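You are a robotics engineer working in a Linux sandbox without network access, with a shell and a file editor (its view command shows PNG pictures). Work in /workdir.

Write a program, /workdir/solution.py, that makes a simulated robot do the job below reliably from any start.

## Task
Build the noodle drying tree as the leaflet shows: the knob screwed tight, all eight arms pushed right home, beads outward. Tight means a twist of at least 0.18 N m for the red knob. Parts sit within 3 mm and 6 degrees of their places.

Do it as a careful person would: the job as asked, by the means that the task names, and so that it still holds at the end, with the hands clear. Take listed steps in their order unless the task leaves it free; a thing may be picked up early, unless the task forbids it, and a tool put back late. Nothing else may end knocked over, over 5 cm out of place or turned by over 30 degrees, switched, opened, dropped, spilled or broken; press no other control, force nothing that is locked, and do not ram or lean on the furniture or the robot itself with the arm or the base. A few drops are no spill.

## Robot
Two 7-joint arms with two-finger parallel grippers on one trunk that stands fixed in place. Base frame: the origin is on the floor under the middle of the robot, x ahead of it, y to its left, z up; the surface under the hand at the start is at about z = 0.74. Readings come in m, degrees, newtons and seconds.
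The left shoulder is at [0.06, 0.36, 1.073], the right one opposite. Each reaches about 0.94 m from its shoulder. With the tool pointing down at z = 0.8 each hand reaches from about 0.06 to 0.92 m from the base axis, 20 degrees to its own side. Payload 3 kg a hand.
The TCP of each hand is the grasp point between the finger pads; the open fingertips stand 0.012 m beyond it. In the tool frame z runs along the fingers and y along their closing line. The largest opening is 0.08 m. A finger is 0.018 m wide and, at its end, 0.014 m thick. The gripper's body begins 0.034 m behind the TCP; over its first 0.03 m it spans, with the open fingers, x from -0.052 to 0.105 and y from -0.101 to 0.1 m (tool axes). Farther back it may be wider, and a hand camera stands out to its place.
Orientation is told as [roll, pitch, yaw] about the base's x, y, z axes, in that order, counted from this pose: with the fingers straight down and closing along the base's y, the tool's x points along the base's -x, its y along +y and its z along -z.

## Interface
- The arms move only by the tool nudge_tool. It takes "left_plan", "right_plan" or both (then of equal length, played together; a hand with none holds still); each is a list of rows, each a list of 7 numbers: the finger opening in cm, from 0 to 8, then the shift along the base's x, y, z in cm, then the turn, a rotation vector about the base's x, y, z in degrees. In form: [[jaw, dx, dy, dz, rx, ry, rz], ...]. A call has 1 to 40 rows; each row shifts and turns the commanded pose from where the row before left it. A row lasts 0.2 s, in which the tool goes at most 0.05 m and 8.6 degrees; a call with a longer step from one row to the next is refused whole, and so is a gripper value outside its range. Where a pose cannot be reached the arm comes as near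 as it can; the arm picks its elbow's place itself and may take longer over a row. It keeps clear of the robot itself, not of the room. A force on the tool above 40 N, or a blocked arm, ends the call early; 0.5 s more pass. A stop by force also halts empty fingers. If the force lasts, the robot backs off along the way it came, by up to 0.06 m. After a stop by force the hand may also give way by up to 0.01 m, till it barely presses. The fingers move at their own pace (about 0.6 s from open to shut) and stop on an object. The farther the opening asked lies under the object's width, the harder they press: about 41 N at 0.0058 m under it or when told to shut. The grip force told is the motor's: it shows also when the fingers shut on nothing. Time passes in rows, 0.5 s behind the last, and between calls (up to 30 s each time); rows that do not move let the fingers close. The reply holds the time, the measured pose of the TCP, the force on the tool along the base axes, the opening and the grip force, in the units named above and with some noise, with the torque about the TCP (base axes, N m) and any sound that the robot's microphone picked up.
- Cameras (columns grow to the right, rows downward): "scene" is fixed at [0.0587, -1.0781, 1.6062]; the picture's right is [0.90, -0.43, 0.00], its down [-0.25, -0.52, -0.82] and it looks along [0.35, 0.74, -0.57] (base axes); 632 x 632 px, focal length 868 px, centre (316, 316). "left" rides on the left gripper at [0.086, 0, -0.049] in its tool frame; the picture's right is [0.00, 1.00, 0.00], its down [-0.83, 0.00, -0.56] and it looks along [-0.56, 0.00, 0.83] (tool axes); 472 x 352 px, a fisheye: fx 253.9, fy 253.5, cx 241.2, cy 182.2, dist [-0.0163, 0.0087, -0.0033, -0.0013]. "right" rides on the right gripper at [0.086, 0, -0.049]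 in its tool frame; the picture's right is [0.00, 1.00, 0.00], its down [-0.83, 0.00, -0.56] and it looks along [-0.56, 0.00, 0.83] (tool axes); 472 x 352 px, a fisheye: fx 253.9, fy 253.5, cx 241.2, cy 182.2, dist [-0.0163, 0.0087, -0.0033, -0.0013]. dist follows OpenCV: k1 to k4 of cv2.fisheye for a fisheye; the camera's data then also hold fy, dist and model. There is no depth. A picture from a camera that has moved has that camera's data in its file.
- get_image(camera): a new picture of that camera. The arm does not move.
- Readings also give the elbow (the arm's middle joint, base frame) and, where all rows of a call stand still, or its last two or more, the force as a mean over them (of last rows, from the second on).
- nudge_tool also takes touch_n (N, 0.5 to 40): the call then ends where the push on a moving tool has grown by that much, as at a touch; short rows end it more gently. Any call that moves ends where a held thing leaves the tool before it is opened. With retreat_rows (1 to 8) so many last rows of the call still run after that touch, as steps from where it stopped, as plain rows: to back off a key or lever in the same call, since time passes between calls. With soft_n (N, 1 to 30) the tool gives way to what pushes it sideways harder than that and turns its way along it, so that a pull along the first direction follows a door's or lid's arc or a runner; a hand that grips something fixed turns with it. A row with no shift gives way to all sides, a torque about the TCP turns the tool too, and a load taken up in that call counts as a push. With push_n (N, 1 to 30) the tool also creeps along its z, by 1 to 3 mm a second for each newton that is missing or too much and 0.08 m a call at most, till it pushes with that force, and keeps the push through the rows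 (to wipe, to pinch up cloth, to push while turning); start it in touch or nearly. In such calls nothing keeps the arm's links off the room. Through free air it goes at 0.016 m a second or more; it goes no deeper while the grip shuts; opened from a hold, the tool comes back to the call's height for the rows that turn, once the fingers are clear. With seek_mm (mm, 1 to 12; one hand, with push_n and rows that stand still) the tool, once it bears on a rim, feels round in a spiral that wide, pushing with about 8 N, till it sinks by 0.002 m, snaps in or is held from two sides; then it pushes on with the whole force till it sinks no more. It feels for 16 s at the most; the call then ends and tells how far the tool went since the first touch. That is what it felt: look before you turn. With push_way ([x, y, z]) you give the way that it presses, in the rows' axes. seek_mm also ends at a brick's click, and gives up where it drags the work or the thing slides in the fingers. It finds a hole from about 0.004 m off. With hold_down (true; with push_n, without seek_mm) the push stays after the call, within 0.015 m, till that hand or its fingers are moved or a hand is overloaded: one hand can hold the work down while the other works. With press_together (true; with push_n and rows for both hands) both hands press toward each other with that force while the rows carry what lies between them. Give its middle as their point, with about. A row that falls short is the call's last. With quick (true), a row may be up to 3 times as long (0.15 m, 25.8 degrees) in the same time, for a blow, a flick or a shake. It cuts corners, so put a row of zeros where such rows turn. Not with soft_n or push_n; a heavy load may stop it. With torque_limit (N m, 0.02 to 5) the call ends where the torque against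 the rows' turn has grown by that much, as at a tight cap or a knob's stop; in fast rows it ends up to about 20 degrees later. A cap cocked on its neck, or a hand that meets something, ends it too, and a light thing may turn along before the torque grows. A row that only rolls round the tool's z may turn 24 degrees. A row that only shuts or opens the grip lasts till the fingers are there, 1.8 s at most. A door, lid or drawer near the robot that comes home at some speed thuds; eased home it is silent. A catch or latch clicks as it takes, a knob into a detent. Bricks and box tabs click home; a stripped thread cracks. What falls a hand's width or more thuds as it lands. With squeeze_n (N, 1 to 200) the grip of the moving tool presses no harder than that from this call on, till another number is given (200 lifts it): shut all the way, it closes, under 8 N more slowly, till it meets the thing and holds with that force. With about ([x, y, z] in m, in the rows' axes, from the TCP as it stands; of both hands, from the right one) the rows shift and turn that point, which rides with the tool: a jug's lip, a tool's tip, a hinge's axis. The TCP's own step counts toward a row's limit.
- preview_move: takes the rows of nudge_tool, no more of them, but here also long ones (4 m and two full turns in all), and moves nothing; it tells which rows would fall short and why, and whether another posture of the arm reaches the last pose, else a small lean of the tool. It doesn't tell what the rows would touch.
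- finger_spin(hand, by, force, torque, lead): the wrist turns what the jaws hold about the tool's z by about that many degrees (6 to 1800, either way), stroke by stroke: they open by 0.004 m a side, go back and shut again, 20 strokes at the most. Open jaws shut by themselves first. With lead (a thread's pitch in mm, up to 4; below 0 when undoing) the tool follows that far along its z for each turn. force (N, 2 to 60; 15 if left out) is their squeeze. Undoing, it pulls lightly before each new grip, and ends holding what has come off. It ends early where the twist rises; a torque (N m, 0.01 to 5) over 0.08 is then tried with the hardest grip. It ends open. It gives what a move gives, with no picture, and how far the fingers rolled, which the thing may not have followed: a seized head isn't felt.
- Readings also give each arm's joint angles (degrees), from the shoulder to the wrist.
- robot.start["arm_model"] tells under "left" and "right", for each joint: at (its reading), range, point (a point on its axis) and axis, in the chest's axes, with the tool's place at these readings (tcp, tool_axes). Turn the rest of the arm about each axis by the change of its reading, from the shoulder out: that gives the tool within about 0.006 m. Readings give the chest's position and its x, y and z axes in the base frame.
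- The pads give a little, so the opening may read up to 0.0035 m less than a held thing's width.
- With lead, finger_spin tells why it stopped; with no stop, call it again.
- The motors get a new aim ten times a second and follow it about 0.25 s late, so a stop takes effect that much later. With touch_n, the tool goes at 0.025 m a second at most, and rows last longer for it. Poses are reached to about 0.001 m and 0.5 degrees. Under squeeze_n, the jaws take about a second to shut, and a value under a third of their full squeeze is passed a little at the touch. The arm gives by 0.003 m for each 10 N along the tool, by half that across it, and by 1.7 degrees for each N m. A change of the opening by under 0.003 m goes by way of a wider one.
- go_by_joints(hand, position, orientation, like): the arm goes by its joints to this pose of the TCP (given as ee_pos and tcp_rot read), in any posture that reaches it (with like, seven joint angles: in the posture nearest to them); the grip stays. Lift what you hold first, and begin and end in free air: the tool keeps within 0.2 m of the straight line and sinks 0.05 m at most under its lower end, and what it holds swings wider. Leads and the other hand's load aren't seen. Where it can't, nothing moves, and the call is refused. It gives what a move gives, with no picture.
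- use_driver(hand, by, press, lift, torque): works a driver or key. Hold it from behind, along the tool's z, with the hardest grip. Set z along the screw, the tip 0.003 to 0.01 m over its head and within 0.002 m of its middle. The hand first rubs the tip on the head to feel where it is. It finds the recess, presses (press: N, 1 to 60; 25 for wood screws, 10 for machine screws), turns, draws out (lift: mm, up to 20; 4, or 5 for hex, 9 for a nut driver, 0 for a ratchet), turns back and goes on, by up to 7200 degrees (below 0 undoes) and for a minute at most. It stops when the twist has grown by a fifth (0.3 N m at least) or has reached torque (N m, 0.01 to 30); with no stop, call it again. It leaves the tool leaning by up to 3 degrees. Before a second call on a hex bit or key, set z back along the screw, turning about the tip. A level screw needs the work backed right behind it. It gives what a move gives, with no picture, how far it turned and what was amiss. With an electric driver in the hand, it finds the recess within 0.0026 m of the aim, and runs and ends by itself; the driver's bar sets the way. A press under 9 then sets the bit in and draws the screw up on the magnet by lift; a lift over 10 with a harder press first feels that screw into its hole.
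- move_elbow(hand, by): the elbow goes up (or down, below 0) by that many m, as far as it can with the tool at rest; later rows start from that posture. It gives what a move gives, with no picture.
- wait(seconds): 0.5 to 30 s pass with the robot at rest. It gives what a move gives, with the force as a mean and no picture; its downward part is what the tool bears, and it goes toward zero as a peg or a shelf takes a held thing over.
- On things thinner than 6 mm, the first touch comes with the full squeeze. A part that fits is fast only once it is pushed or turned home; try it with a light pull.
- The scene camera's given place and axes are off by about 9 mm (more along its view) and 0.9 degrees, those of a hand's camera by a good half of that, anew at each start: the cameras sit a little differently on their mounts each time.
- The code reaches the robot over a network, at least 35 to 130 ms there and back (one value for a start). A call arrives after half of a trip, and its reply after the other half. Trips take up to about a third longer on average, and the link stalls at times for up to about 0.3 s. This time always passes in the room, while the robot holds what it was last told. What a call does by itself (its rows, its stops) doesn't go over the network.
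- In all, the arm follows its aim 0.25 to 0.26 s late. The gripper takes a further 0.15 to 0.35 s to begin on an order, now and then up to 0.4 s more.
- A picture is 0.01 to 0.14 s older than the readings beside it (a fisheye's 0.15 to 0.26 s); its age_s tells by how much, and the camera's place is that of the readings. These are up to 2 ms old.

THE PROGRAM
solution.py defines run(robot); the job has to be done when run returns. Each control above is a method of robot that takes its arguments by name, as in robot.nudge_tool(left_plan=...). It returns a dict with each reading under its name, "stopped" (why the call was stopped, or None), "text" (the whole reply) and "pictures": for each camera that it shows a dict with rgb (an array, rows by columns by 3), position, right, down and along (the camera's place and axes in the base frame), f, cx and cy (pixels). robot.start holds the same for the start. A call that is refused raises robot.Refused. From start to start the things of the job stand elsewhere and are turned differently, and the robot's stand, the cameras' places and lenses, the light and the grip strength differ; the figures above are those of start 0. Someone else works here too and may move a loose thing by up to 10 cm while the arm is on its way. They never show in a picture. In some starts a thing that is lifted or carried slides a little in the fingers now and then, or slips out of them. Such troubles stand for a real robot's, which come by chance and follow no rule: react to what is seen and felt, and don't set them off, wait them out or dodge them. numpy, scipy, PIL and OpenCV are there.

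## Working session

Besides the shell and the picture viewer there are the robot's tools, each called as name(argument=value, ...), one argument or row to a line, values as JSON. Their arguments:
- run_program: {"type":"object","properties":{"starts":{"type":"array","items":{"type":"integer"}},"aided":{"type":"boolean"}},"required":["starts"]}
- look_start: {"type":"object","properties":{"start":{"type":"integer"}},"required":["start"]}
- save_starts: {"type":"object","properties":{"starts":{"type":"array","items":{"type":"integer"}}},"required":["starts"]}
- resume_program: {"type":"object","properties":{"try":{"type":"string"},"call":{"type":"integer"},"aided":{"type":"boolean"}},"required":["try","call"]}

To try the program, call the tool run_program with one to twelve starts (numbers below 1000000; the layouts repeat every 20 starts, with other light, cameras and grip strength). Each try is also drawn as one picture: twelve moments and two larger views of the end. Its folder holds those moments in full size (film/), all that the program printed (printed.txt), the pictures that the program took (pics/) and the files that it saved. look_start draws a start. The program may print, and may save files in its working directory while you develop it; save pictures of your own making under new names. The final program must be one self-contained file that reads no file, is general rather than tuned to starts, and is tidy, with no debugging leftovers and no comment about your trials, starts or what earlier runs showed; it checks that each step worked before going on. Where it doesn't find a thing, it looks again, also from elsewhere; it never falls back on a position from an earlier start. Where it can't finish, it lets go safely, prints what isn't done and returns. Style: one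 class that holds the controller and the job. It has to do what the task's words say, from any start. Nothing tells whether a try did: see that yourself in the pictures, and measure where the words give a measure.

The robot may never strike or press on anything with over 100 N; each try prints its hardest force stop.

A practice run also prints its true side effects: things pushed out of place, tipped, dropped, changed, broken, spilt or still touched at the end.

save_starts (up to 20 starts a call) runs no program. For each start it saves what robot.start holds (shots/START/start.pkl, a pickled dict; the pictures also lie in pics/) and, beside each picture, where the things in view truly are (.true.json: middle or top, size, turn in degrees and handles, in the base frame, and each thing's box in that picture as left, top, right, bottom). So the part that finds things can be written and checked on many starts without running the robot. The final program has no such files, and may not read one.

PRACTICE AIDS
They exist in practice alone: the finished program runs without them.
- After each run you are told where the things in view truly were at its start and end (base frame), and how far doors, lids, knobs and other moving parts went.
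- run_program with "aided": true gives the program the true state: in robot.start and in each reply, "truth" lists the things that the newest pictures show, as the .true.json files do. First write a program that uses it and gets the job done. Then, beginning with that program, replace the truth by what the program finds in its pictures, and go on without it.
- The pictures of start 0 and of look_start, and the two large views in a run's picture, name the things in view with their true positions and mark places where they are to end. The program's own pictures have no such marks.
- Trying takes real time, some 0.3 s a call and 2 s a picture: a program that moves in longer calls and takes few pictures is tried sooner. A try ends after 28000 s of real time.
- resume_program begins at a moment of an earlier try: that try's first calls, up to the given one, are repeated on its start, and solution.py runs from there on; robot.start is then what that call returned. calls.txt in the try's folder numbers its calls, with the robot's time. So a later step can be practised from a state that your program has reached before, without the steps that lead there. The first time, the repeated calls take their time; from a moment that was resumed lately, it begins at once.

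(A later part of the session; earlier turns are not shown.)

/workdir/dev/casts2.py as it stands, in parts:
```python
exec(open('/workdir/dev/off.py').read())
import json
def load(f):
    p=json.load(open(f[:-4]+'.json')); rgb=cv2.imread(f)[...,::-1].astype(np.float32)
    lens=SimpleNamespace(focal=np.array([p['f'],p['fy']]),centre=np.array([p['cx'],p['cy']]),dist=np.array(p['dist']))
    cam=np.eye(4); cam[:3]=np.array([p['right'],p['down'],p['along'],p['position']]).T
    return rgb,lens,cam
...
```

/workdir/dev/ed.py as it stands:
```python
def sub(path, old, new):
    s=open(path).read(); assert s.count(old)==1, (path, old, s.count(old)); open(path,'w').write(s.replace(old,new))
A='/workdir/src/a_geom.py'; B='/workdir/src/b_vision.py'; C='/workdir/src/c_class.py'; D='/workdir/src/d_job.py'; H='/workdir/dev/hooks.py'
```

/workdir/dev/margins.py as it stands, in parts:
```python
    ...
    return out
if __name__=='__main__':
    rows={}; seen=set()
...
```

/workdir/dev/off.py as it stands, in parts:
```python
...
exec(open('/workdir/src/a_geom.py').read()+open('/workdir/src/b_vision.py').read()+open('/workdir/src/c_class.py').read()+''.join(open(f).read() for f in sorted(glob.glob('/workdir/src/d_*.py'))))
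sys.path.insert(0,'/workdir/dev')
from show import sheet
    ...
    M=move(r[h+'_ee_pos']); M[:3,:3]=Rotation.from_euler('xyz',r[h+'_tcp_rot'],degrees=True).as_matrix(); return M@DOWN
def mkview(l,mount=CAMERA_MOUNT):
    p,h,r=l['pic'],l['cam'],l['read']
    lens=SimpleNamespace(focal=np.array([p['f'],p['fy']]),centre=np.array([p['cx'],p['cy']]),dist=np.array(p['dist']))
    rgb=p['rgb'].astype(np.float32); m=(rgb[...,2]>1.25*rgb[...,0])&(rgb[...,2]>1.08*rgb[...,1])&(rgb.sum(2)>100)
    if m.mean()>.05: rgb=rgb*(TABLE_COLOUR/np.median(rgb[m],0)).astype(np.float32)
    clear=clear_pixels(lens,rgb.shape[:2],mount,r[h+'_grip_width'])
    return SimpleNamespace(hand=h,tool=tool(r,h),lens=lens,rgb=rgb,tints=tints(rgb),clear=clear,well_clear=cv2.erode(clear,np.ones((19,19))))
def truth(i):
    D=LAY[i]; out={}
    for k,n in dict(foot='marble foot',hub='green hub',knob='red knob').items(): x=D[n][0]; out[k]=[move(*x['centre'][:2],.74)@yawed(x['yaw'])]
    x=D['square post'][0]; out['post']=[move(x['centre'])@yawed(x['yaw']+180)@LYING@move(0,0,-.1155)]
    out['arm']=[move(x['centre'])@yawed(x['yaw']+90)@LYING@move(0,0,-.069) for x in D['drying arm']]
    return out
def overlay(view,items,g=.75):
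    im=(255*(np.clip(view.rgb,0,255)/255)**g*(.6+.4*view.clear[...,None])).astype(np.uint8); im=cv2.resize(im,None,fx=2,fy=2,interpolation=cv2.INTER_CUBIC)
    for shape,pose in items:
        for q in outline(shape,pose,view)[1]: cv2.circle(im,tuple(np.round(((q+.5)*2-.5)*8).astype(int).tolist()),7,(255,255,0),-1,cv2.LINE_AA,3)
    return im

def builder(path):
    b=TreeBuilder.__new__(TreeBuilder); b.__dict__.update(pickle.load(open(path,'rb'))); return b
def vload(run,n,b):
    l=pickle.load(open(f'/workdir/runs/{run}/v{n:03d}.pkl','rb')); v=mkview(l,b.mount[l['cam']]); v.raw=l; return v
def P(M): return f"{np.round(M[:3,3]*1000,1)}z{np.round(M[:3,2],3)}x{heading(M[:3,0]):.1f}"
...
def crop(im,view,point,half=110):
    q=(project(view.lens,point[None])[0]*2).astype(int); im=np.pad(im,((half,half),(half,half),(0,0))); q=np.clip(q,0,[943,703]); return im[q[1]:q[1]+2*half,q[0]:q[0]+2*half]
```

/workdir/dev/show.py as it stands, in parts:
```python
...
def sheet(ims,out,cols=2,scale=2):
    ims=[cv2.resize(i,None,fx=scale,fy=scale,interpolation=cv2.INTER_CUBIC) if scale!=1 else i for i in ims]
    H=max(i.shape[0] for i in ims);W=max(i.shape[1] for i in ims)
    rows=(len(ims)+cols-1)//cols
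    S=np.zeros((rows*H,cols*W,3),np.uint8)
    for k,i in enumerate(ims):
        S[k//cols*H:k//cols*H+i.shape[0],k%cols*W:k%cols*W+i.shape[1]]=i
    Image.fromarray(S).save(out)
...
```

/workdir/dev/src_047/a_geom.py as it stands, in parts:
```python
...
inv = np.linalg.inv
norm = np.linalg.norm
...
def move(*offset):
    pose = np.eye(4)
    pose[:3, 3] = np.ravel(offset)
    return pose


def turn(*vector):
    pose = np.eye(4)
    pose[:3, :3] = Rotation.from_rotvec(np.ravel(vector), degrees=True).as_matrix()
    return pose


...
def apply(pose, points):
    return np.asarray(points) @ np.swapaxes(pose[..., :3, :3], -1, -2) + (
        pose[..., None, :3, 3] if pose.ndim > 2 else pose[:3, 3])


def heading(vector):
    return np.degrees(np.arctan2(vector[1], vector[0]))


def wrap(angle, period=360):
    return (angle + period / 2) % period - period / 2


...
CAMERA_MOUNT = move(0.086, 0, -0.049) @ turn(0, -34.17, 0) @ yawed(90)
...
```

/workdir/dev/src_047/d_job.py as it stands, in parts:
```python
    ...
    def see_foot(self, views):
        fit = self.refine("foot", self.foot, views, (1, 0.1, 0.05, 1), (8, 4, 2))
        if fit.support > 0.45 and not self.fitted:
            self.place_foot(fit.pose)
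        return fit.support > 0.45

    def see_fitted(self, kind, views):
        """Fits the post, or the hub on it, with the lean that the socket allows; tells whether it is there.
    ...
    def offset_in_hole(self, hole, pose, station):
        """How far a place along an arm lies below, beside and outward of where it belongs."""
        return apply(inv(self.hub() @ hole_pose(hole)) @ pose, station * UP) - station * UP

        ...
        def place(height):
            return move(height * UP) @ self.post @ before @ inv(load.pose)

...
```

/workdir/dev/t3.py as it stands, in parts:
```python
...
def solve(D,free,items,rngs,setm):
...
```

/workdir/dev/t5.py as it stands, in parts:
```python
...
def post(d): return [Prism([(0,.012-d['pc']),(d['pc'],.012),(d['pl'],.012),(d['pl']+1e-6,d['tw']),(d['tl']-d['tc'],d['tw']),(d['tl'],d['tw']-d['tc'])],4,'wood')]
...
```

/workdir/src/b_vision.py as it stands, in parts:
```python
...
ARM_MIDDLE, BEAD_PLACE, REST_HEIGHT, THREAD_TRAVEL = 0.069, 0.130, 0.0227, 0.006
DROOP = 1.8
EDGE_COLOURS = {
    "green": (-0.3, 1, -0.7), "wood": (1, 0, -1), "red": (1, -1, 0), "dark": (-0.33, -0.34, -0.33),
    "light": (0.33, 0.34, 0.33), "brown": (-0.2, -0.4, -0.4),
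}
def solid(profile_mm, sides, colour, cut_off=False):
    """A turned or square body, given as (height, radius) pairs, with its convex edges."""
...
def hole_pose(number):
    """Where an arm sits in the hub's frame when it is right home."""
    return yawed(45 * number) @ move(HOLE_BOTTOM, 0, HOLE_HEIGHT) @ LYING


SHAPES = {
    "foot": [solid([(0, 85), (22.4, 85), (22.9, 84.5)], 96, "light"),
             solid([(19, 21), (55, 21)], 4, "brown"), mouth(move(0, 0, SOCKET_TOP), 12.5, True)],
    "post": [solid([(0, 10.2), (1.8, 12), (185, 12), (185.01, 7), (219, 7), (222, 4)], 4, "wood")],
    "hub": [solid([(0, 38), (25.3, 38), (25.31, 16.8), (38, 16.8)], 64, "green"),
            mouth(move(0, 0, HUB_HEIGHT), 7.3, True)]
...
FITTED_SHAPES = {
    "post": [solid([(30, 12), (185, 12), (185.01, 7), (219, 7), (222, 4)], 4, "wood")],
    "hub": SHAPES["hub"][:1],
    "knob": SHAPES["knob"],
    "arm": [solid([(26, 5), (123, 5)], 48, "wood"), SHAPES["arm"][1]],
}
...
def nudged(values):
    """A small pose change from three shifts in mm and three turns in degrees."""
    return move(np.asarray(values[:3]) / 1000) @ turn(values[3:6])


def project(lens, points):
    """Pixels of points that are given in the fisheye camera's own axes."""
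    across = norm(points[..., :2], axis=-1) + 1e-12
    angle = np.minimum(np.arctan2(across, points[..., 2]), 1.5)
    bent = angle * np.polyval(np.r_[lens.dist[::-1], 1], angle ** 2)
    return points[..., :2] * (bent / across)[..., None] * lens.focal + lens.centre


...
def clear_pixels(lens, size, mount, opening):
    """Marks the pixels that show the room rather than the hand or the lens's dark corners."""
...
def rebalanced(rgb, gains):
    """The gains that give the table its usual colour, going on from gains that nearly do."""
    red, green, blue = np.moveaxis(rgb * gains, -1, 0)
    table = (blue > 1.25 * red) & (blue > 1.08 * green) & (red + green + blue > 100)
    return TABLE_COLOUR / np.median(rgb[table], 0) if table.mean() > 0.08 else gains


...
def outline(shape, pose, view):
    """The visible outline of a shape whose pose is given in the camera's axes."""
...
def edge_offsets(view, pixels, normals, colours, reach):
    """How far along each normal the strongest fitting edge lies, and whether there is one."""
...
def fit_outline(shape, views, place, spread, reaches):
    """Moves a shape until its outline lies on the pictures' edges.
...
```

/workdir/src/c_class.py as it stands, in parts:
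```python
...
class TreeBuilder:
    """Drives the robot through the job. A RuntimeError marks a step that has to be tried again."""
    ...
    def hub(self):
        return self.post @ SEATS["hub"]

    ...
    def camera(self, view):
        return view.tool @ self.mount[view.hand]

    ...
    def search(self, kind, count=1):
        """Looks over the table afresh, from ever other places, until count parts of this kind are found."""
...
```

```bash
cd /workdir; grep -n "^offset_in\|^review\|picture.*TRUE\|^reach_for\|^see_fitted" runs/059_start1090/trace.txt | awk -F: '$1>636' | python3 -c "
import sys,re
offs=[];last=''
for l in sys.stdin:
    if 'offset_in' in l:
        m=re.search(r'offset_in_hole (\d) \[(.*)\]',l); v=[float(x) for x in m[2].split()]; offs.append(f'{m[1]}:{v[2]:.1f},{v[1]:.1f}')
    elif 'TRUE' in l: last=l.split('TRUE')[1].strip()
    elif 'review' in l: print(' seen',*offs); print(' true',last); print(l.split('}')[1].strip()); offs=[]
    elif 'reach' in l: print(l[:40])
"
```

```text
 seen 0:-0.3,-0.2 1:-1.2,1.3 2:-0.1,-0.5 3:1.4,-0.3 4:-0.3,0.7 5:-0.6,1.2 6:-1.3,1.4 7:5.5,1.6
 true hub [755. -96.] 96.0 4:0.6/2 1:-0.4/2 5:1.0/2 0:0.4/2 3:1.6/3 2:-0.6/2 6:0.6/2 7:6.0/3
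proud [3, 7] askew [1, 5, 6, 7] (4.0s)
675:reach_for_arm 7 right grip [-3.7 -0.
 seen 0:-0.7,0.4 1:-0.2,1.6 2:-0.3,-0.5 3:0.5,-0.6 4:-0.9,0.3 5:-0.6,0.9 6:-0.5,1.4 7:2.8,1.4
 true hub [755. -96.] 96.0 4:0.6/2 1:-0.4/2 5:1.0/2 0:0.5/2 3:2.3/3 2:-0.6/2 6:0.6/2 7:3.8/3
proud [7] askew [1, 6, 7] (2.7s)
732:reach_for_arm 7 right grip [-2.  -2.
 seen 0:-1.7,0.9 1:-1.2,1.9 2:-0.6,-0.3 3:1.2,-0.7 4:0.7,0.0 5:-0.2,0.7 6:-0.9,-0.4 7:-0.0,1.9
 true hub [755. -97.] 96.0 4:0.4/2 1:1.2/2 5:0.2/2 0:0.6/2 3:2.9/3 2:0.4/2 6:-0.5/2 7:-0.2/2
proud [] askew [1, 7] (2.8s)
784:reach_for_arm 7 right grip [-3.9 -0.
793:reach_for_arm 1 left grip [-1.7  2.4
 seen 0:1.8,1.0 1:-0.9,0.7 2:-0.0,0.0 3:1.1,-0.5 4:0.4,0.2 5:0.1,0.9 6:-0.2,-0.1 7:-0.1,0.2
 true hub [755. -97.] 96.0 4:0.4/2 1:1.0/2 5:0.2/2 0:0.6/2 3:2.9/3 2:0.4/2 6:-0.5/2 7:0.2/2
proud [0] askew [0] (4.6s)
839:reach_for_arm 0 right grip [-3.7 -0.
 seen 0:-1.6,0.8 1:-0.7,1.6 2:-0.7,0.1 3:-0.0,-0.5 4:-0.3,0.2 5:-0.7,0.7 6:1.6,-0.3 7:-0.4,-1.5
 true hub [755. -96.] 96.0 4:0.5/2 1:-0.4/2 5:1.0/2 0:0.5/2 3:2.3/3 2:-0.5/2 6:0.5/2 7:0.7/2
proud [6] askew [] (3.9s)
893:reach_for_arm 6 right grip [-3.5  0.
 seen 0:-0.4,0.8 1:-0.3,1.3 2:-0.5,-0.3 3:4.0,-1.0 4:-0.9,-0.2 5:2.0,0.5 6:0.7,-0.0 7:-0.1,-2.3
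 true hub [755. -96.] 96.0 4:0.5/2 1:-0.4/2 5:0.2/2 0:0.5/2 3:2.3/3 2:0.5/2 6:0.5/2 7:0.7/2
proud [3, 5] askew [7] (3.8s)
947:reach_for_arm 5 right grip [-3.   0.
 seen 0:-0.8,1.4 1:-0.8,1.7 2:-0.9,0.1 3:0.7,-0.6 4:-0.9,0.1 5:-1.3,0.6 6:-1.1,0.5 7:-0.3,-1.7
 true hub [755. -96.] 96.0 4:0.5/2 1:-0.4/2 5:0.2/2 0:-0.4/2 3:2.3/3 2:0.5/2 6:0.5/2 7:-0.0/2
proud [] askew [0, 1, 7] (2.6s)
997:reach_for_arm 7 right grip [-3.9 -0.
1005:reach_for_arm 1 left grip [-1.7  2.
1014:reach_for_arm 0 right grip [-3.7 -0
 seen 0:-0.9,-0.3 1:-0.5,0.8 2:-0.6,-0.1 3:0.9,-0.6 4:-0.6,0.1 5:-0.6,0.6 6:-0.7,0.5 7:-0.3,-0.9
 true hub [755. -96.] 96.0 4:0.5/2 1:0.2/2 5:0.2/2 0:0.4/2 3:2.3/3 2:0.5/2 6:0.5/2 7:0.7/2
proud [] askew [] (2.8s)
```

```bash
cd /workdir; python3 - <<'E'
import sys; sys.path.insert(0,'/workdir/dev')
from ed import *
s=open('/workdir/dev/off.py').read()
a=s.index("    rgb=p['rgb'].astype"); b=s.index("    return SimpleNamespace(hand=h")
s=s[:a]+"""    rgb=p['rgb'].astype(np.float32); rgb=rgb*rebalanced(rgb,gains)
    clear=clear_pixels(lens,rgb.shape[:2],mount,r[h+'_grip_width'])
"""+s[b:]
s=s.replace("def mkview(l,mount=CAMERA_MOUNT):","def mkview(l,mount=CAMERA_MOUNT,gains=np.ones(3,np.float32)):").replace("v=mkview(l,b.mount[l['cam']])","v=mkview(l,b.mount[l['cam']],b.balance[l['cam']])")
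open('/workdir/dev/off.py','w').write(s)
E
ls runs/059_start107/step0[5-6]*.pkl runs/059_start1090/step0[5-7]*.pkl | xargs -n1 basename | tr '\n' ' '; grep "picture" runs/059_start1090/trace.txt | tail -4 | cut -c1-30
cat > /tmp/v.py <<'E'
exec(open('/workdir/dev/off.py').read())
ims=[]
for run,step,ns in (('059_start107',sorted(glob.glob('/workdir/runs/059_start107/step05*.pkl'))[-1],(97,99)),('059_start1090',sorted(glob.glob('/workdir/runs/059_start1090/step*.pkl'))[-1],None)):
    b=builder(step)
    if ns is None: n=len(glob.glob(f'/workdir/runs/{run}/v*.pkl')); ns=(n-3,n-1)
    for n in ns:
        v=vload(run,n,b); C=inv(b.camera(v))
        im=overlay(v,[(FITTED_SHAPES['arm'],C@b.hub()@hole_pose(k)@turn(0,DROOP,0)) for k in range(0,8,2)]+[(FITTED_SHAPES['hub'],C@b.hub())])
        ims.append(crop(im,v,apply(C,b.hub()[:3,3]),330))
sheet(ims,'/workdir/dev/a.png',2,1)
E
python3 /tmp/v.py
```

```text
step0513.pkl step0540.pkl step0565.pkl step0583.pkl step0596.pkl step0612.pkl step0624.pkl step0641.pkl step0661.pkl step0669.pkl step0527.pkl step0545.pkl step0560.pkl step0576.pkl step0589.pkl step0605.pkl step0612.pkl step0621.pkl step0641.pkl step0655.pkl step0671.pkl step0685.pkl step0701.pkl step0714.pkl step0730.pkl step0737.pkl step0746.pkl step0757.pkl step0773.pkl   #761 picture 114 right  TRUE
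  #765 picture 115 right  TRUE
  #769 picture 116 right  TRUE
  #773 picture 117 right  TRUE
```

View /workdir/dev/a.png

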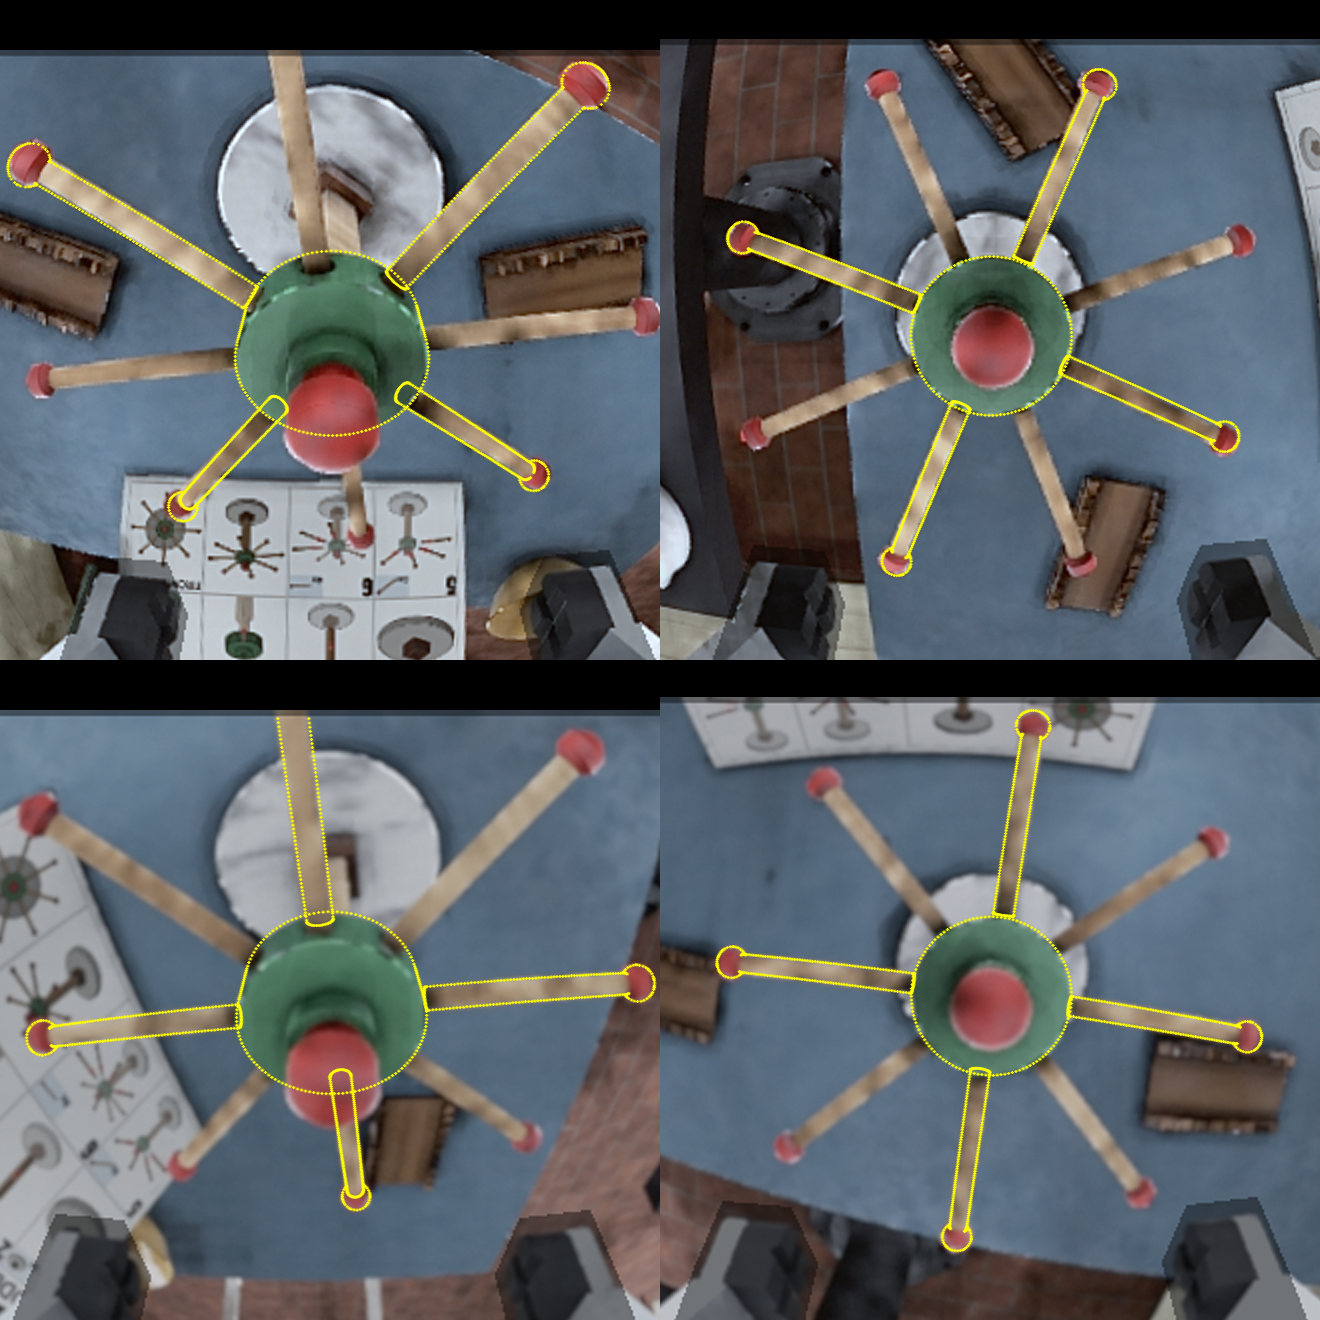

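```bash
cd /workdir; cat > dev/mkbench.py <<'E'
exec(open('/workdir/dev/off.py').read())
import re
items=[]
for d in sorted(glob.glob('/workdir/runs/04[4-8]_*')+glob.glob('/workdir/runs/059_*')+glob.glob('/workdir/runs/06*')):
    run=d.split('/')[-1]
    try: T=open(d+'/trace.txt').read()
    except OSError: continue
    for blk in T.split('STEP call ')[1:]:
        call=int(blk.split()[0]); pics=[int(x) for x in re.findall(r'picture (\d+)',blk)]
        if len(pics)==4 and re.search(r"^review \['post', 'hub', 'knob'\] True",blk,re.M) and 'DONE' not in blk: items.append((run,call,pics))
pickle.dump(items,open('/workdir/dev/bench.pkl','wb')); print(len(items),len({i[0] for i in items}))
b=builder(f'/workdir/runs/{items[0][0]}/step{items[0][1]:04d}.pkl'); print([t for t in vload(items[0][0],items[0][2][0],b).raw['truth'] if 'arm' in t['name']][0])
E
python3 dev/mkbench.py
cat > dev/bench.py <<'E'
exec(open('/workdir/dev/off.py').read())
def cases(step=1):
    for run,call,pics in pickle.load(open('/workdir/dev/bench.pkl','rb'))[::step]:
        b=builder(f'/workdir/runs/{run}/step{call:04d}.pkl'); vs=[vload(run,n,b) for n in pics]
        tr=max((v.raw['truth'] for v in vs),key=lambda t:sum('arm' in x['name'] for x in t))
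        hub=[t for t in tr if t['name']=='green hub']
        if not hub: continue
        b.see_foot(vs); b.see_fitted('hub',vs); hub=np.array(hub[0]['centre']); true={}
        arms=[np.array(t['centre']) for t in tr if t['name']=='drying arm' and .95<t['centre'][2]<.975]
        for c in arms:
            a=heading(c-hub)-heading(b.post[:3,0]); k=round(a/45)%8
            true[k]=(norm((c-hub)[:2])*1000-83, np.radians(wrap(a-45*k))*83)
        yield run,call,b,vs,true
def report(name,E,miss,false):
    E=np.array([e[2:] for e in E]); r=E[:,0]-E[:,2]; l=E[:,1]-E[:,3]; home=E[:,2]<1; proud=E[:,2]>1.8
    print(f"{name:22s} n{len(E)} miss {miss} false {false} radial mean {r.mean():.2f} sd {r.std():.2f} p99 {np.percentile(abs(r-r.mean()),99):.2f} max {abs(r).max():.1f} | side sd {l.std():.2f} max {abs(l).max():.1f} | home seen p99 {np.percentile(E[home,0],99):.2f} max {E[home,0].max():.1f} proud({proud.sum()}) seen {np.sort(E[proud,0])[:8].round(1)}",flush=True)
def evaluate(variants,step=1):
    out={k:([],[0],[0]) for k in variants}
    for run,call,b,vs,true in cases(step):
        for name,f in variants.items():
            for k in range(8):
                pose=f(b,k,vs)
                if pose is None: out[name][1][0]+=k in true; continue
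                if k not in true: out[name][2][0]+=len(true)<7; continue
                _,s,o=b.offset_in_hole(k,pose,ARM_MIDDLE)*1000; out[name][0].append((run+f'#{call}',k,o,s,*true[k]))
    for name,(E,m,f) in out.items(): report(name,E,m[0],f[0])
    return out
if __name__=='__main__':
    t=time.time(); out=evaluate({'now':TreeBuilder.see_arm}); print(time.time()-t)
    for e in sorted(out['now'][0],key=lambda e:-abs(e[2]-e[4]))[:8]: print(e[0],e[1],np.round(e[2:],1))
E
python3 dev/bench.py
```

```text
115 43
{'name': 'drying arm', 'centre': [0.553, 0.16, 0.961], 'size': [0.017, 0.017, 0.138], 'yaw': 17.0, 'tilt': 92, 'foot_top_z': [0.948, 0.973]}
now                    n889 miss 3 false 0 radial mean -0.54 sd 0.80 p99 2.39 max 6.0 | side sd 0.45 max 1.3 | home seen p99 2.22 max 5.5 proud(9) seen [-0.   0.4  0.7  0.9  1.1  1.2  2.8  4. ]
195.58846759796143
048_start34#592 4 [ 5.5 -0.5 -0.5 -0.9]
045_start52#712 3 [ 4.4 -0.2 -0.7 -0.5]
047_start77#503 2 [ 4.2  0.5  0.5 -0. ]
048_start35#652 4 [3.5 0.2 0.2 0.7]
047_start86#502 4 [-2.8  0.1  0.2 -0.1]
046_start61#555 4 [-1.4  4.3  1.2  3.7]
046_start64#652 5 [-1.7 -0.1  0.7  0.7]
047_start74#503 4 [ 2.9 -0.9  0.5 -1. ]
```

```bash
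cd /workdir; cat > dev/var1.py <<'E'
exec(open('/workdir/dev/bench.py').read().split("if __name__")[0])
def fit2(shape, views, place, spread, reaches, swell=1e-3, floor=.4):
    spread = np.array(spread, float); n=len(spread)
    values = np.zeros(n); bias=np.zeros(len(shape))
    colours = np.array([EDGE_COLOURS[piece.colour] for piece in shape])
    for reach in reaches:
        slopes, offsets, found, pieces = [], [], [], []
        for view in views:
            points, pixels, normals, piece = outline(shape, place(values, view), view)
            if len(points):
                offset, good = edge_offsets(view, pixels+normals*(swell*bias[piece])[:,None], normals, colours[piece], reach)
                moved = [project(view.lens, apply(place(values + 0.01 * step, view), points)) for step in np.diag(spread)]
                slopes.append(np.c_[((np.array(moved) - pixels) * normals).sum(2).T / 0.01, swell*np.eye(len(shape))[piece]])
                offsets.append(offset), found.append(good), pieces.append(piece)
        if sum(map(len, offsets)) < 20:
            return SimpleNamespace(values=values, support=0.0, shares=np.zeros(len(shape)), scatter=np.inf,bias=bias)
        slopes, offsets, found, pieces = map(np.concatenate, (slopes, offsets, found, pieces))
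        step = np.zeros(n+len(shape))
        for scale in np.geomspace(reach, max(floor, reach / 6), 12):
            weights = 0.5 * found / (1 + ((offsets - slopes @ step) / scale) ** 2) ** 2
            step = np.linalg.solve(slopes.T @ (slopes * weights[:, None]) + np.eye(len(step)), slopes.T @ (weights * offsets) - np.r_[values / spread,bias])
        values = values + step[:n] * spread; bias=bias+step[n:]
    misses = np.where(found, abs(offsets - slopes @ step), np.inf)
    shares = np.array([np.mean(misses[pieces == k] < 1) if (pieces == k).sum() > 7 else np.nan for k in range(len(shape))])
    return SimpleNamespace(values=values, support=np.mean(misses < 1), shares=shares, scatter=np.median(misses),bias=bias*swell)
def sides_only(piece):
    first,last,one,other=piece.edges; keep=abs(first[:,2]-last[:,2])>1e-4
    return SimpleNamespace(**{**vars(piece),'edges':[e[keep] for e in piece.edges]})
ROD=sides_only(FITTED_SHAPES['arm'][0])
def bead(a,r): return solid([(130 - a * np.cos(t), r * np.sin(t)) for t in np.radians(np.arange(15, 180, 15))], 24, "red")
LOG=[]
def make(shape,swell,floor,starts=((0, DROOP, 0.03), (0.008, 2.7, 1), (0.016, 5, 2)),pen=10,log=False):
    def see(self,hole,views):
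        fits=[]
        for out, droop, play in starts:
            start = self.hub() @ hole_pose(hole) @ move(0, 0, out) @ turn(0, droop, 0)
            fit = fit2(shape, views, lambda values, view: inv(self.camera(view)) @ start @ nudged(values), (2 * play, 1, 5, 3, play, 0.1), (14, 7, 3, 2),swell,floor)
            rod, b = fit.shares
            fits.append((rod + np.nan_to_num(b) - pen * out, rod, start @ nudged(fit.values),fit))
        _, share, pose,fit = max(fits, key=lambda fit: fit[0])
        if log and share>.45: LOG.append([*fit.bias,*fit.shares])
        return pose if share > 0.45 else None
    return see
if __name__=='__main__':
    S=[ROD,FITTED_SHAPES['arm'][1]]; one=((0,DROOP,.03),)
    V={'a':{'sides 1start':make(S,1e-3,.4,one),'sides floor.8 1start':make(S,1e-3,.8,one)},'b':{'swell 1start':make(S,.7,.4,one,log=True),'swell floor.8 1start':make(S,.7,.8,one)}}[sys.argv[1]]
    out=evaluate(V)
    if LOG: print('bias rod,bead shares',np.nanpercentile(LOG,[1,10,50,90,99],axis=0).T.round(2))
E
export OMP_NUM_THREADS=1 OPENBLAS_NUM_THREADS=1; python3 dev/var1.py a > /tmp/a.txt & python3 dev/var1.py b > /tmp/b.txt; wait; cat /tmp/a.txt /tmp/b.txt
```

```text
sides 1start           n890 miss 2 false 0 radial mean -0.79 sd 0.55 p99 1.40 max 2.4 | side sd 0.45 max 1.4 | home seen p99 0.33 max 1.3 proud(9) seen [-0.2  0.4  0.7  0.9  0.9  0.9  0.9  2.9]
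sides floor.8 1start   n890 miss 2 false 0 radial mean -0.79 sd 0.54 p99 1.39 max 2.5 | side sd 0.45 max 1.4 | home seen p99 0.31 max 1.2 proud(9) seen [-0.1  0.3  0.7  0.8  0.9  0.9  1.   2.8]
swell 1start           n892 miss 0 false 0 radial mean -0.78 sd 0.55 p99 1.39 max 2.5 | side sd 0.45 max 1.4 | home seen p99 0.45 max 1.8 proud(9) seen [-0.2  0.5  0.8  0.8  0.8  1.   1.   2.9]
swell floor.8 1start   n892 miss 0 false 0 radial mean -0.78 sd 0.55 p99 1.36 max 2.3 | side sd 0.45 max 1.4 | home seen p99 0.41 max 2.0 proud(9) seen [-0.   0.4  0.7  0.8  0.8  1.   1.1  2.9]
bias rod,bead shares [[-0.23 -0.08  0.05  0.17  0.3 ]
 [-0.42 -0.19 -0.01  0.14  0.26]
 [ 0.65  0.85  0.92  0.97  0.99]
 [ 0.74  0.85  0.95  1.    1.  ]]
```

```bash
cd /workdir; cat > dev/var2.py <<'E'
exec(open('/workdir/dev/var1.py').read().rsplit("if __name__",1)[0])
S=[ROD,FITTED_SHAPES['arm'][1]]
part=int(sys.argv[1]); rows=[]
for i,(run,call,b,vs,true) in enumerate(cases()):
    if i%2!=part: continue
    tr=max((v.raw['truth'] for v in vs),key=lambda t:sum('arm' in x['name'] for x in t))
    for k in true:
        row=[]
        for sx,sd in ((1,1),(.03,.7)):
            start=b.hub()@hole_pose(k)@turn(0,DROOP,0)@move(0,0,.024)
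            fit=fit2(S,vs,lambda v,view: inv(b.camera(view))@start@nudged(v)@move(0,0,-.024),(sx,1,5,3,sd,.1),(14,7,3,2),.5,.8)
            pose=start@nudged(fit.values)@move(0,0,-.024); o=b.offset_in_hole(k,pose,ARM_MIDDLE)*1000
            row+=[fit.values[0],DROOP+fit.values[4],o[0],o[2]]
        t=min((t for t in tr if t['name']=='drying arm'),key=lambda t:norm(np.array(t['centre'])-apply(pose,[0,0,.069])))
        rows.append((run+f'#{call}',k,true[k][0],t['tilt']-90,963-t['centre'][2]*1000,*row))
pickle.dump(rows,open(f'/tmp/v2_{part}.pkl','wb'))
E
export OMP_NUM_THREADS=1 OPENBLAS_NUM_THREADS=1; python3 dev/var2.py 0 & python3 dev/var2.py 1; wait; python3 - <<'E'
import pickle,numpy as np
np.set_printoptions(linewidth=200,suppress=True,precision=2)
rows=pickle.load(open('/tmp/v2_0.pkl','rb'))+pickle.load(open('/tmp/v2_1.pkl','rb')); R=np.array([r[2:] for r in rows],float)
home=(R[:,0]<1.2)&(R[:,1]==2)
print('cols: trueout tilt drop | x droop drop out | x droop drop out'); print(home.sum(),R[home].mean(0),R[home].std(0),np.percentile(R[home],[1,99,100],axis=0),sep='\n')
for r in sorted(rows,key=lambda r:-r[2]):
    if r[2]>1.5 or r[3]!=2: print(r[0],r[1],np.array(r[2:]))
E
```

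```text
cols: trueout tilt drop | x droop drop out | x droop drop out
865
[ 0.25  2.    2.   -0.46  2.23  2.04 -0.32 -0.    1.88  2.21 -0.43]
[0.41 0.   0.07 0.32 0.2  0.36 0.41 0.   0.29 0.24 0.42]
[[-0.7   2.    2.   -1.18  1.73  1.18 -1.32 -0.01  1.19  1.65 -1.46]
 [ 1.12  2.    2.    0.35  2.66  2.9   0.62  0.    2.55  2.78  0.55]
 [ 1.17  2.    3.    1.48  2.81  4.08  2.46  0.    2.74  2.91  2.37]]
059_start1090#527 7 [ 6.02  3.    3.   -0.08  3.34  3.47  5.51  0.    3.22  3.45  5.43]
059_start1090#560 7 [ 3.83  3.    3.   -0.53  2.52  2.3   3.17 -0.    2.1   2.5   3.07]
059_start1090#589 3 [ 2.91  3.    3.   -0.21  2.28  2.38  1.35 -0.    2.12  2.46  1.31]
059_start1090#621 3 [ 2.91  3.    3.   -0.29  2.44  2.42  1.47 -0.    2.22  2.54  1.39]
059_start1090#655 3 [ 2.28  3.    3.   -0.57  2.61  2.26  0.8  -0.    2.17  2.47  0.56]
059_start1090#714 3 [ 2.28  3.    3.   -0.36  2.41  2.33  1.3  -0.    2.12  2.46  1.14]
059_start1090#560 3 [ 2.28  3.    3.   -0.25  2.51  2.51  1.05 -0.    2.29  2.58  0.9 ]
059_start1090#685 3 [ 2.28  3.    3.   -0.53  2.42  2.16  1.2  -0.    2.02  2.37  1.02]
059_start1090#757 3 [ 2.28  3.    3.   -0.58  2.62  2.28  1.39 -0.    2.15  2.48  1.21]
059_start1090#527 3 [ 1.65  3.    3.   -0.71  2.27  1.87  1.37 -0.    1.75  2.17  1.25]
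046_start64#488 3 [ 0.01  3.    4.   -0.83  2.31  1.73 -0.37 -0.    1.67  2.05 -0.51]
046_start64#488 2 [-0.03  4.    4.   -0.55  2.19  1.92 -0.27 -0.    1.78  2.14 -0.43]
046_start64#488 1 [-1.01  3.    4.   -0.47  2.16  1.96 -0.61 -0.    1.81  2.15 -0.69]
```

```bash
cd /workdir; cat > /tmp/v.py <<'E'
exec(open('/workdir/dev/var1.py').read().rsplit("if __name__",1)[0])
run='059_start107'; b=builder(f'/workdir/runs/{run}/step0565.pkl'); vs=[vload(run,n,b) for n in (97,98,99,100)]
b.see_foot(vs); b.see_fitted('hub',vs); ims=[]
for k in (3,1):
    start=b.hub()@hole_pose(k)@turn(0,DROOP,0)
    for sw in (1e-3,.5):
        fit=fit2([ROD,FITTED_SHAPES['arm'][1]],vs,lambda v,view: inv(b.camera(view))@start@nudged(v),(.03,1,5,3,.03,.1),(14,7,3,2),sw,.8); print(k,sw,F(fit),fit.bias)
    pose=start@nudged(fit.values)
    for v in vs:
        C=inv(b.camera(v))@pose; pts,px,nm,pc=outline([ROD],C,v)
        if not len(pts): continue
        off,good=edge_offsets(v,px,nm,np.array([EDGE_COLOURS['wood']]*len(px)),3); side=nm@nm[0]>0
        print('  ',[(nm[s].mean(0).round(1).tolist(),round(float(np.median(off[s])),2),round(float(good[s].mean()),2)) for s in (side,~side) if s.any()])
        if k==3:
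            q=project(v.lens,apply(C,[[0,0,.08]]))[0].astype(int); c=np.pad(v.rgb,((20,20),(20,20),(0,0)))[q[1]:q[1]+40,q[0]:q[0]+40]
            ims.append(cv2.resize(np.clip(c*1.2,0,255).astype(np.uint8),None,fx=6,fy=6,interpolation=0))
sheet(ims,'/workdir/dev/a.png',4,1)
E
python3 /tmp/v.py
```

```text
3 0.001 sup 0.46 sh[0.39 0.75] sc 1.07 d[ 0.    0.44 -0.01  0.34  0.    0.  ] [-0. -0.]
3 0.5 sup 0.53 sh[0.48 0.78] sc 0.93 d[0.   0.57 0.3  0.43 0.   0.  ] [-0.39 -0.16]
   [([-1.0, 0.2], -0.21, 1.0), ([1.0, -0.1], -0.3, 0.98)]
   [([0.6, -0.8], 1.29, 0.95), ([-0.5, 0.8], -0.77, 0.94)]
   [([0.4, 0.9], -0.59, 1.0), ([-0.4, -0.9], 0.12, 1.0)]
   [([1.0, 0.2], -1.4, 0.98), ([-1.0, -0.1], 1.44, 1.0)]
1 0.001 sup 0.65 sh[0.59 0.88] sc 0.44 d[-0.   -0.55 -0.44 -0.66  0.   -0.  ] [-0. -0.]
1 0.5 sup 0.75 sh[0.71 0.91] sc 0.49 d[ 0.   -0.5  -0.05 -0.51  0.   -0.  ] [-0.3  -0.35]
   [([-0.1, -1.0], -1.08, 1.0), ([0.1, 1.0], -0.09, 1.0)]
   [([0.7, 0.7], -1.06, 0.85), ([-0.8, -0.7], -1.37, 0.91)]
   [([-0.9, 0.4], 0.28, 1.0), ([0.9, -0.4], -0.29, 1.0)]
   [([-0.1, 1.0], -0.57, 1.0), ([0.1, -1.0], -0.13, 0.95)]
```

View /workdir/dev/a.png

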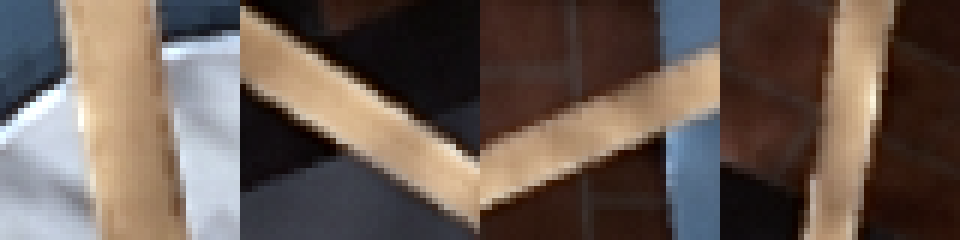

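```bash
cd /workdir; grep -h "^calibrate" runs/059_*/trace.txt | cut -c1-200; cat > /tmp/v.py <<'E'
exec(open('/workdir/dev/var1.py').read().rsplit("if __name__",1)[0])
import re
for run in ('059_start107','059_start1090','059_start1127','059_start1140'):
    b=builder(f'/workdir/runs/{run}/stock.pkl'); print(run)
    for n in range(5,17):
        v=vload(run,n,b)
        f=fit_outline(SHAPES['foot'],[v],lambda x,view: nudged(x)@inv(b.camera(view))@b.foot,(.001,.001,2,1,1,.001),(3,2,2))
        g=fit_outline(SHAPES['foot'],[v],lambda x,view: inv(b.camera(view))@b.foot,(1,),(2,))
        print(f"{v.hand[0]}{g.support:.2f}/{g.scatter:.2f}[{f.values[3]:.2f} {f.values[4]:.2f} {f.values[2]:.1f}]",end=' ')
    print()
E
python3 /tmp/v.py
```

```text
calibrate foot [448.2 -57.8 739.6]z[ 0. -0.  1.]x-2.0 left [ -7.34   0.55 -12.31][ 0.12  0.05 -0.4 ] right [-1.43  1.5   6.23][ 0.05 -0.13  0.17] (4.6s)
calibrate foot [ 496.7 -107.5  739.8]z[0. 0. 1.]x67.5 left [-1.   -2.5   0.17][ 0.01 -0.32  0.33] right [-5.2  -3.09 -2.06][-0.72 -0.04  0.31] (4.9s)
calibrate foot [445.9  13.6 739.7]z[ 0. -0.  1.]x65.8 left [-4.08  2.62 -4.13][ 0.19 -0.21 -0.01] right [-1.87 -3.37 -0.18][-0.64  0.69 -0.24] (6.6s)
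calibrate foot [754.6 -96.3 739.9]z[0. 0. 1.]x6.2 left [ -2.71  -1.73 -12.26][ 0.08 -0.17  0.02] right [ 1.89 -0.47  2.27][-0.04  0.45  0.61] (11.6s)
calibrate foot [ 496.7 -107.4  739.5]z[0. 0. 1.]x67.6 left [-1.64  3.1   3.53][ 0.08  0.35 -0.1 ] right [ 1.46  3.17 -5.68][ 0.21 -0.14  0.32] (4.0s)
calibrate foot [530.9 -43.1 739.5]z[0. 0. 1.]x84.5 left [  6.48  -0.15 -12.42][-0.18 -0.48 -0.41] right [-4.57 -2.48  7.27][-0.18  0.61 -0.7 ] (5.1s)
calibrate foot [415.3 -13.8 739.6]z[0. 0. 1.]x40.0 left [-0.43  0.72  3.79][-0.09  0.46  0.08] right [-4.74 -3.85 -4.56][-0.63 -0.61  0.58] (5.0s)
calibrate foot [443.5  59.4 739.7]z[ 0. -0.  1.]x-5.4 left [-4.16  1.23 -3.56][-0.7  -0.36 -0.16] right [-3.61 -2.11 17.56][ 0.25 -0.5  -0.15] (6.6s)
059_start107
r0.79/0.27[0.09 0.30 2.5] r0.79/0.31[-0.03 0.05 0.1] r0.82/0.23[-0.01 -0.05 0.0] r0.87/0.18[0.02 0.01 0.2] r0.85/0.22[0.01 -0.01 -0.0] r0.80/0.24[0.03 -0.17 1.3] l0.89/0.31[-0.03 0.01 0.2] l0.81/0.32[-0.04 0.05 0.3] l0.80/0.31[0.06 0.00 0.5] l0.91/0.19[-0.01 -0.03 0.0] l0.82/0.29[-0.00 -0.03 -0.3] l0.83/0.25[-0.00 -0.06 0.5] 
059_start1090
r0.87/0.36[0.00 0.05 0.7] r0.90/0.20[-0.01 0.01 0.2] r0.89/0.18[-0.00 -0.02 -0.0] r0.88/0.25[-0.04 -0.02 0.3] r0.83/0.32[-0.00 0.02 -0.2] r0.72/0.43[0.08 -0.24 2.4] l0.92/0.35[-0.03 0.16 1.7] l0.80/0.26[-0.01 -0.04 -0.4] l0.85/0.25[0.02 0.01 0.3] l0.80/0.31[-0.09 0.01 1.9] l0.92/0.24[0.05 -0.00 -0.1] l0.77/0.32[0.07 -0.25 2.3] 
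059_start1127
r0.86/0.31[0.07 0.12 1.3] r0.84/0.23[0.00 -0.01 -0.1] r0.82/0.18[0.00 -0.01 -0.1] r0.91/0.18[-0.01 0.02 0.1] r0.90/0.25[-0.00 0.02 0.0] r0.86/0.22[0.04 -0.11 1.1] l0.79/0.33[0.03 0.19 1.9] l0.80/0.21[0.01 0.01 0.0] l0.83/0.24[0.03 0.01 -0.1] l0.89/0.17[-0.01 -0.02 0.2] l0.84/0.26[-0.04 -0.01 -0.3] l0.79/0.26[0.01 -0.09 0.9] 
059_start1140
r0.79/0.37[0.04 -0.04 -0.0] r0.86/0.22[-0.02 -0.00 -0.1] r0.83/0.22[-0.02 -0.00 -0.1] r0.94/0.21[0.03 0.03 0.0] r0.81/0.36[-0.05 -0.06 -0.3] r0.81/0.30[0.02 0.07 -0.3] l0.82/0.28[-0.02 -0.02 -0.1] l0.80/0.30[0.02 -0.00 -0.2] l0.83/0.32[0.09 -0.10 1.3] l0.87/0.18[-0.02 -0.03 -0.0] l0.88/0.26[0.03 0.03 -0.1] l0.76/0.26[0.01 -0.15 1.4] 
```

```bash
cd /workdir; cat > /tmp/v.py <<'E'
exec(open('/workdir/dev/var1.py').read().rsplit("if __name__",1)[0])
items=pickle.load(open('/workdir/dev/bench.pkl','rb'))
for want in ('059_start107','059_start1090','059_start1127','059_start1140','048_start34'):
    run,call,pics=[i for i in items if i[0]==want][0]
    b=builder(f'/workdir/runs/{run}/step{call:04d}.pkl'); vs=[vload(run,n,b) for n in pics]
    b.see_foot(vs); b.see_fitted('hub',vs); rows=[]
    for k in range(8):
        start=b.hub()@hole_pose(k)@move(-.00045,0,.024)@turn(0,2.2,0)
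        fit=fit2([ROD,FITTED_SHAPES['arm'][1]],vs,lambda v,view: inv(b.camera(view))@start@nudged(v)@move(0,0,-.024),(.7,1,5,3,.7,.1),(14,7,3,2),.5,.8)
        pose=start@nudged(fit.values)@move(0,0,-.024); rows.append(fit.shares[0])
        if want=='059_start107' and k==3:
          for v in vs:
            C=inv(b.camera(v))@pose; pts,px,nm,pc=outline([ROD],C,v); side=nm@nm[0]>0; o=[]
            for col in ((1,0,-1),(1,0,0),(0,1,0),(0,0,1)):
                off,good=edge_offsets(v,px,nm,np.array([col]*len(px)),3); o.append([round(float(np.median(off[s&good])),2) if (s&good).sum()>5 else None for s in (side,~side)])
            print(px.mean(0).round(),nm[0].round(1),'wood,R,G,B',o)
    print(want,np.array(rows))
E
python3 /tmp/v.py
```

```text
[226.  53.] [-1.   0.2] wood,R,G,B [[-0.24, -0.26], [0.4, -0.56], [0.36, -0.34], [0.35, -0.39]]
[311. 190.] [ 0.5 -0.8] wood,R,G,B [[0.96, 0.98], [-0.18, 0.56], [-0.2, 0.56], [-0.21, 0.55]]
[164. 180.] [0.4 0.9] wood,R,G,B [[-0.51, 0.18], [0.15, 0.07], [0.17, 0.01], [0.18, 0.02]]
[234. 217.] [1.  0.2] wood,R,G,B [[-1.36, 1.3], [0.01, 0.26], [0.02, 0.2], [0.01, 0.22]]
059_start107 [0.81 0.74 0.61 0.43 0.58 0.93 0.96 0.84]
059_start1090 [0.96 0.02 0.03 0.01 0.   0.03 0.08 0.01]
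059_start1127 [0.88 0.82 0.82 0.71 0.85 0.81 0.95 0.89]
059_start1140 [0.9  0.93 0.95 0.89 0.93 0.98 0.97 0.95]
048_start34 [0.97 0.84 0.94 0.9  0.95 0.96 0.87 0.95]
```

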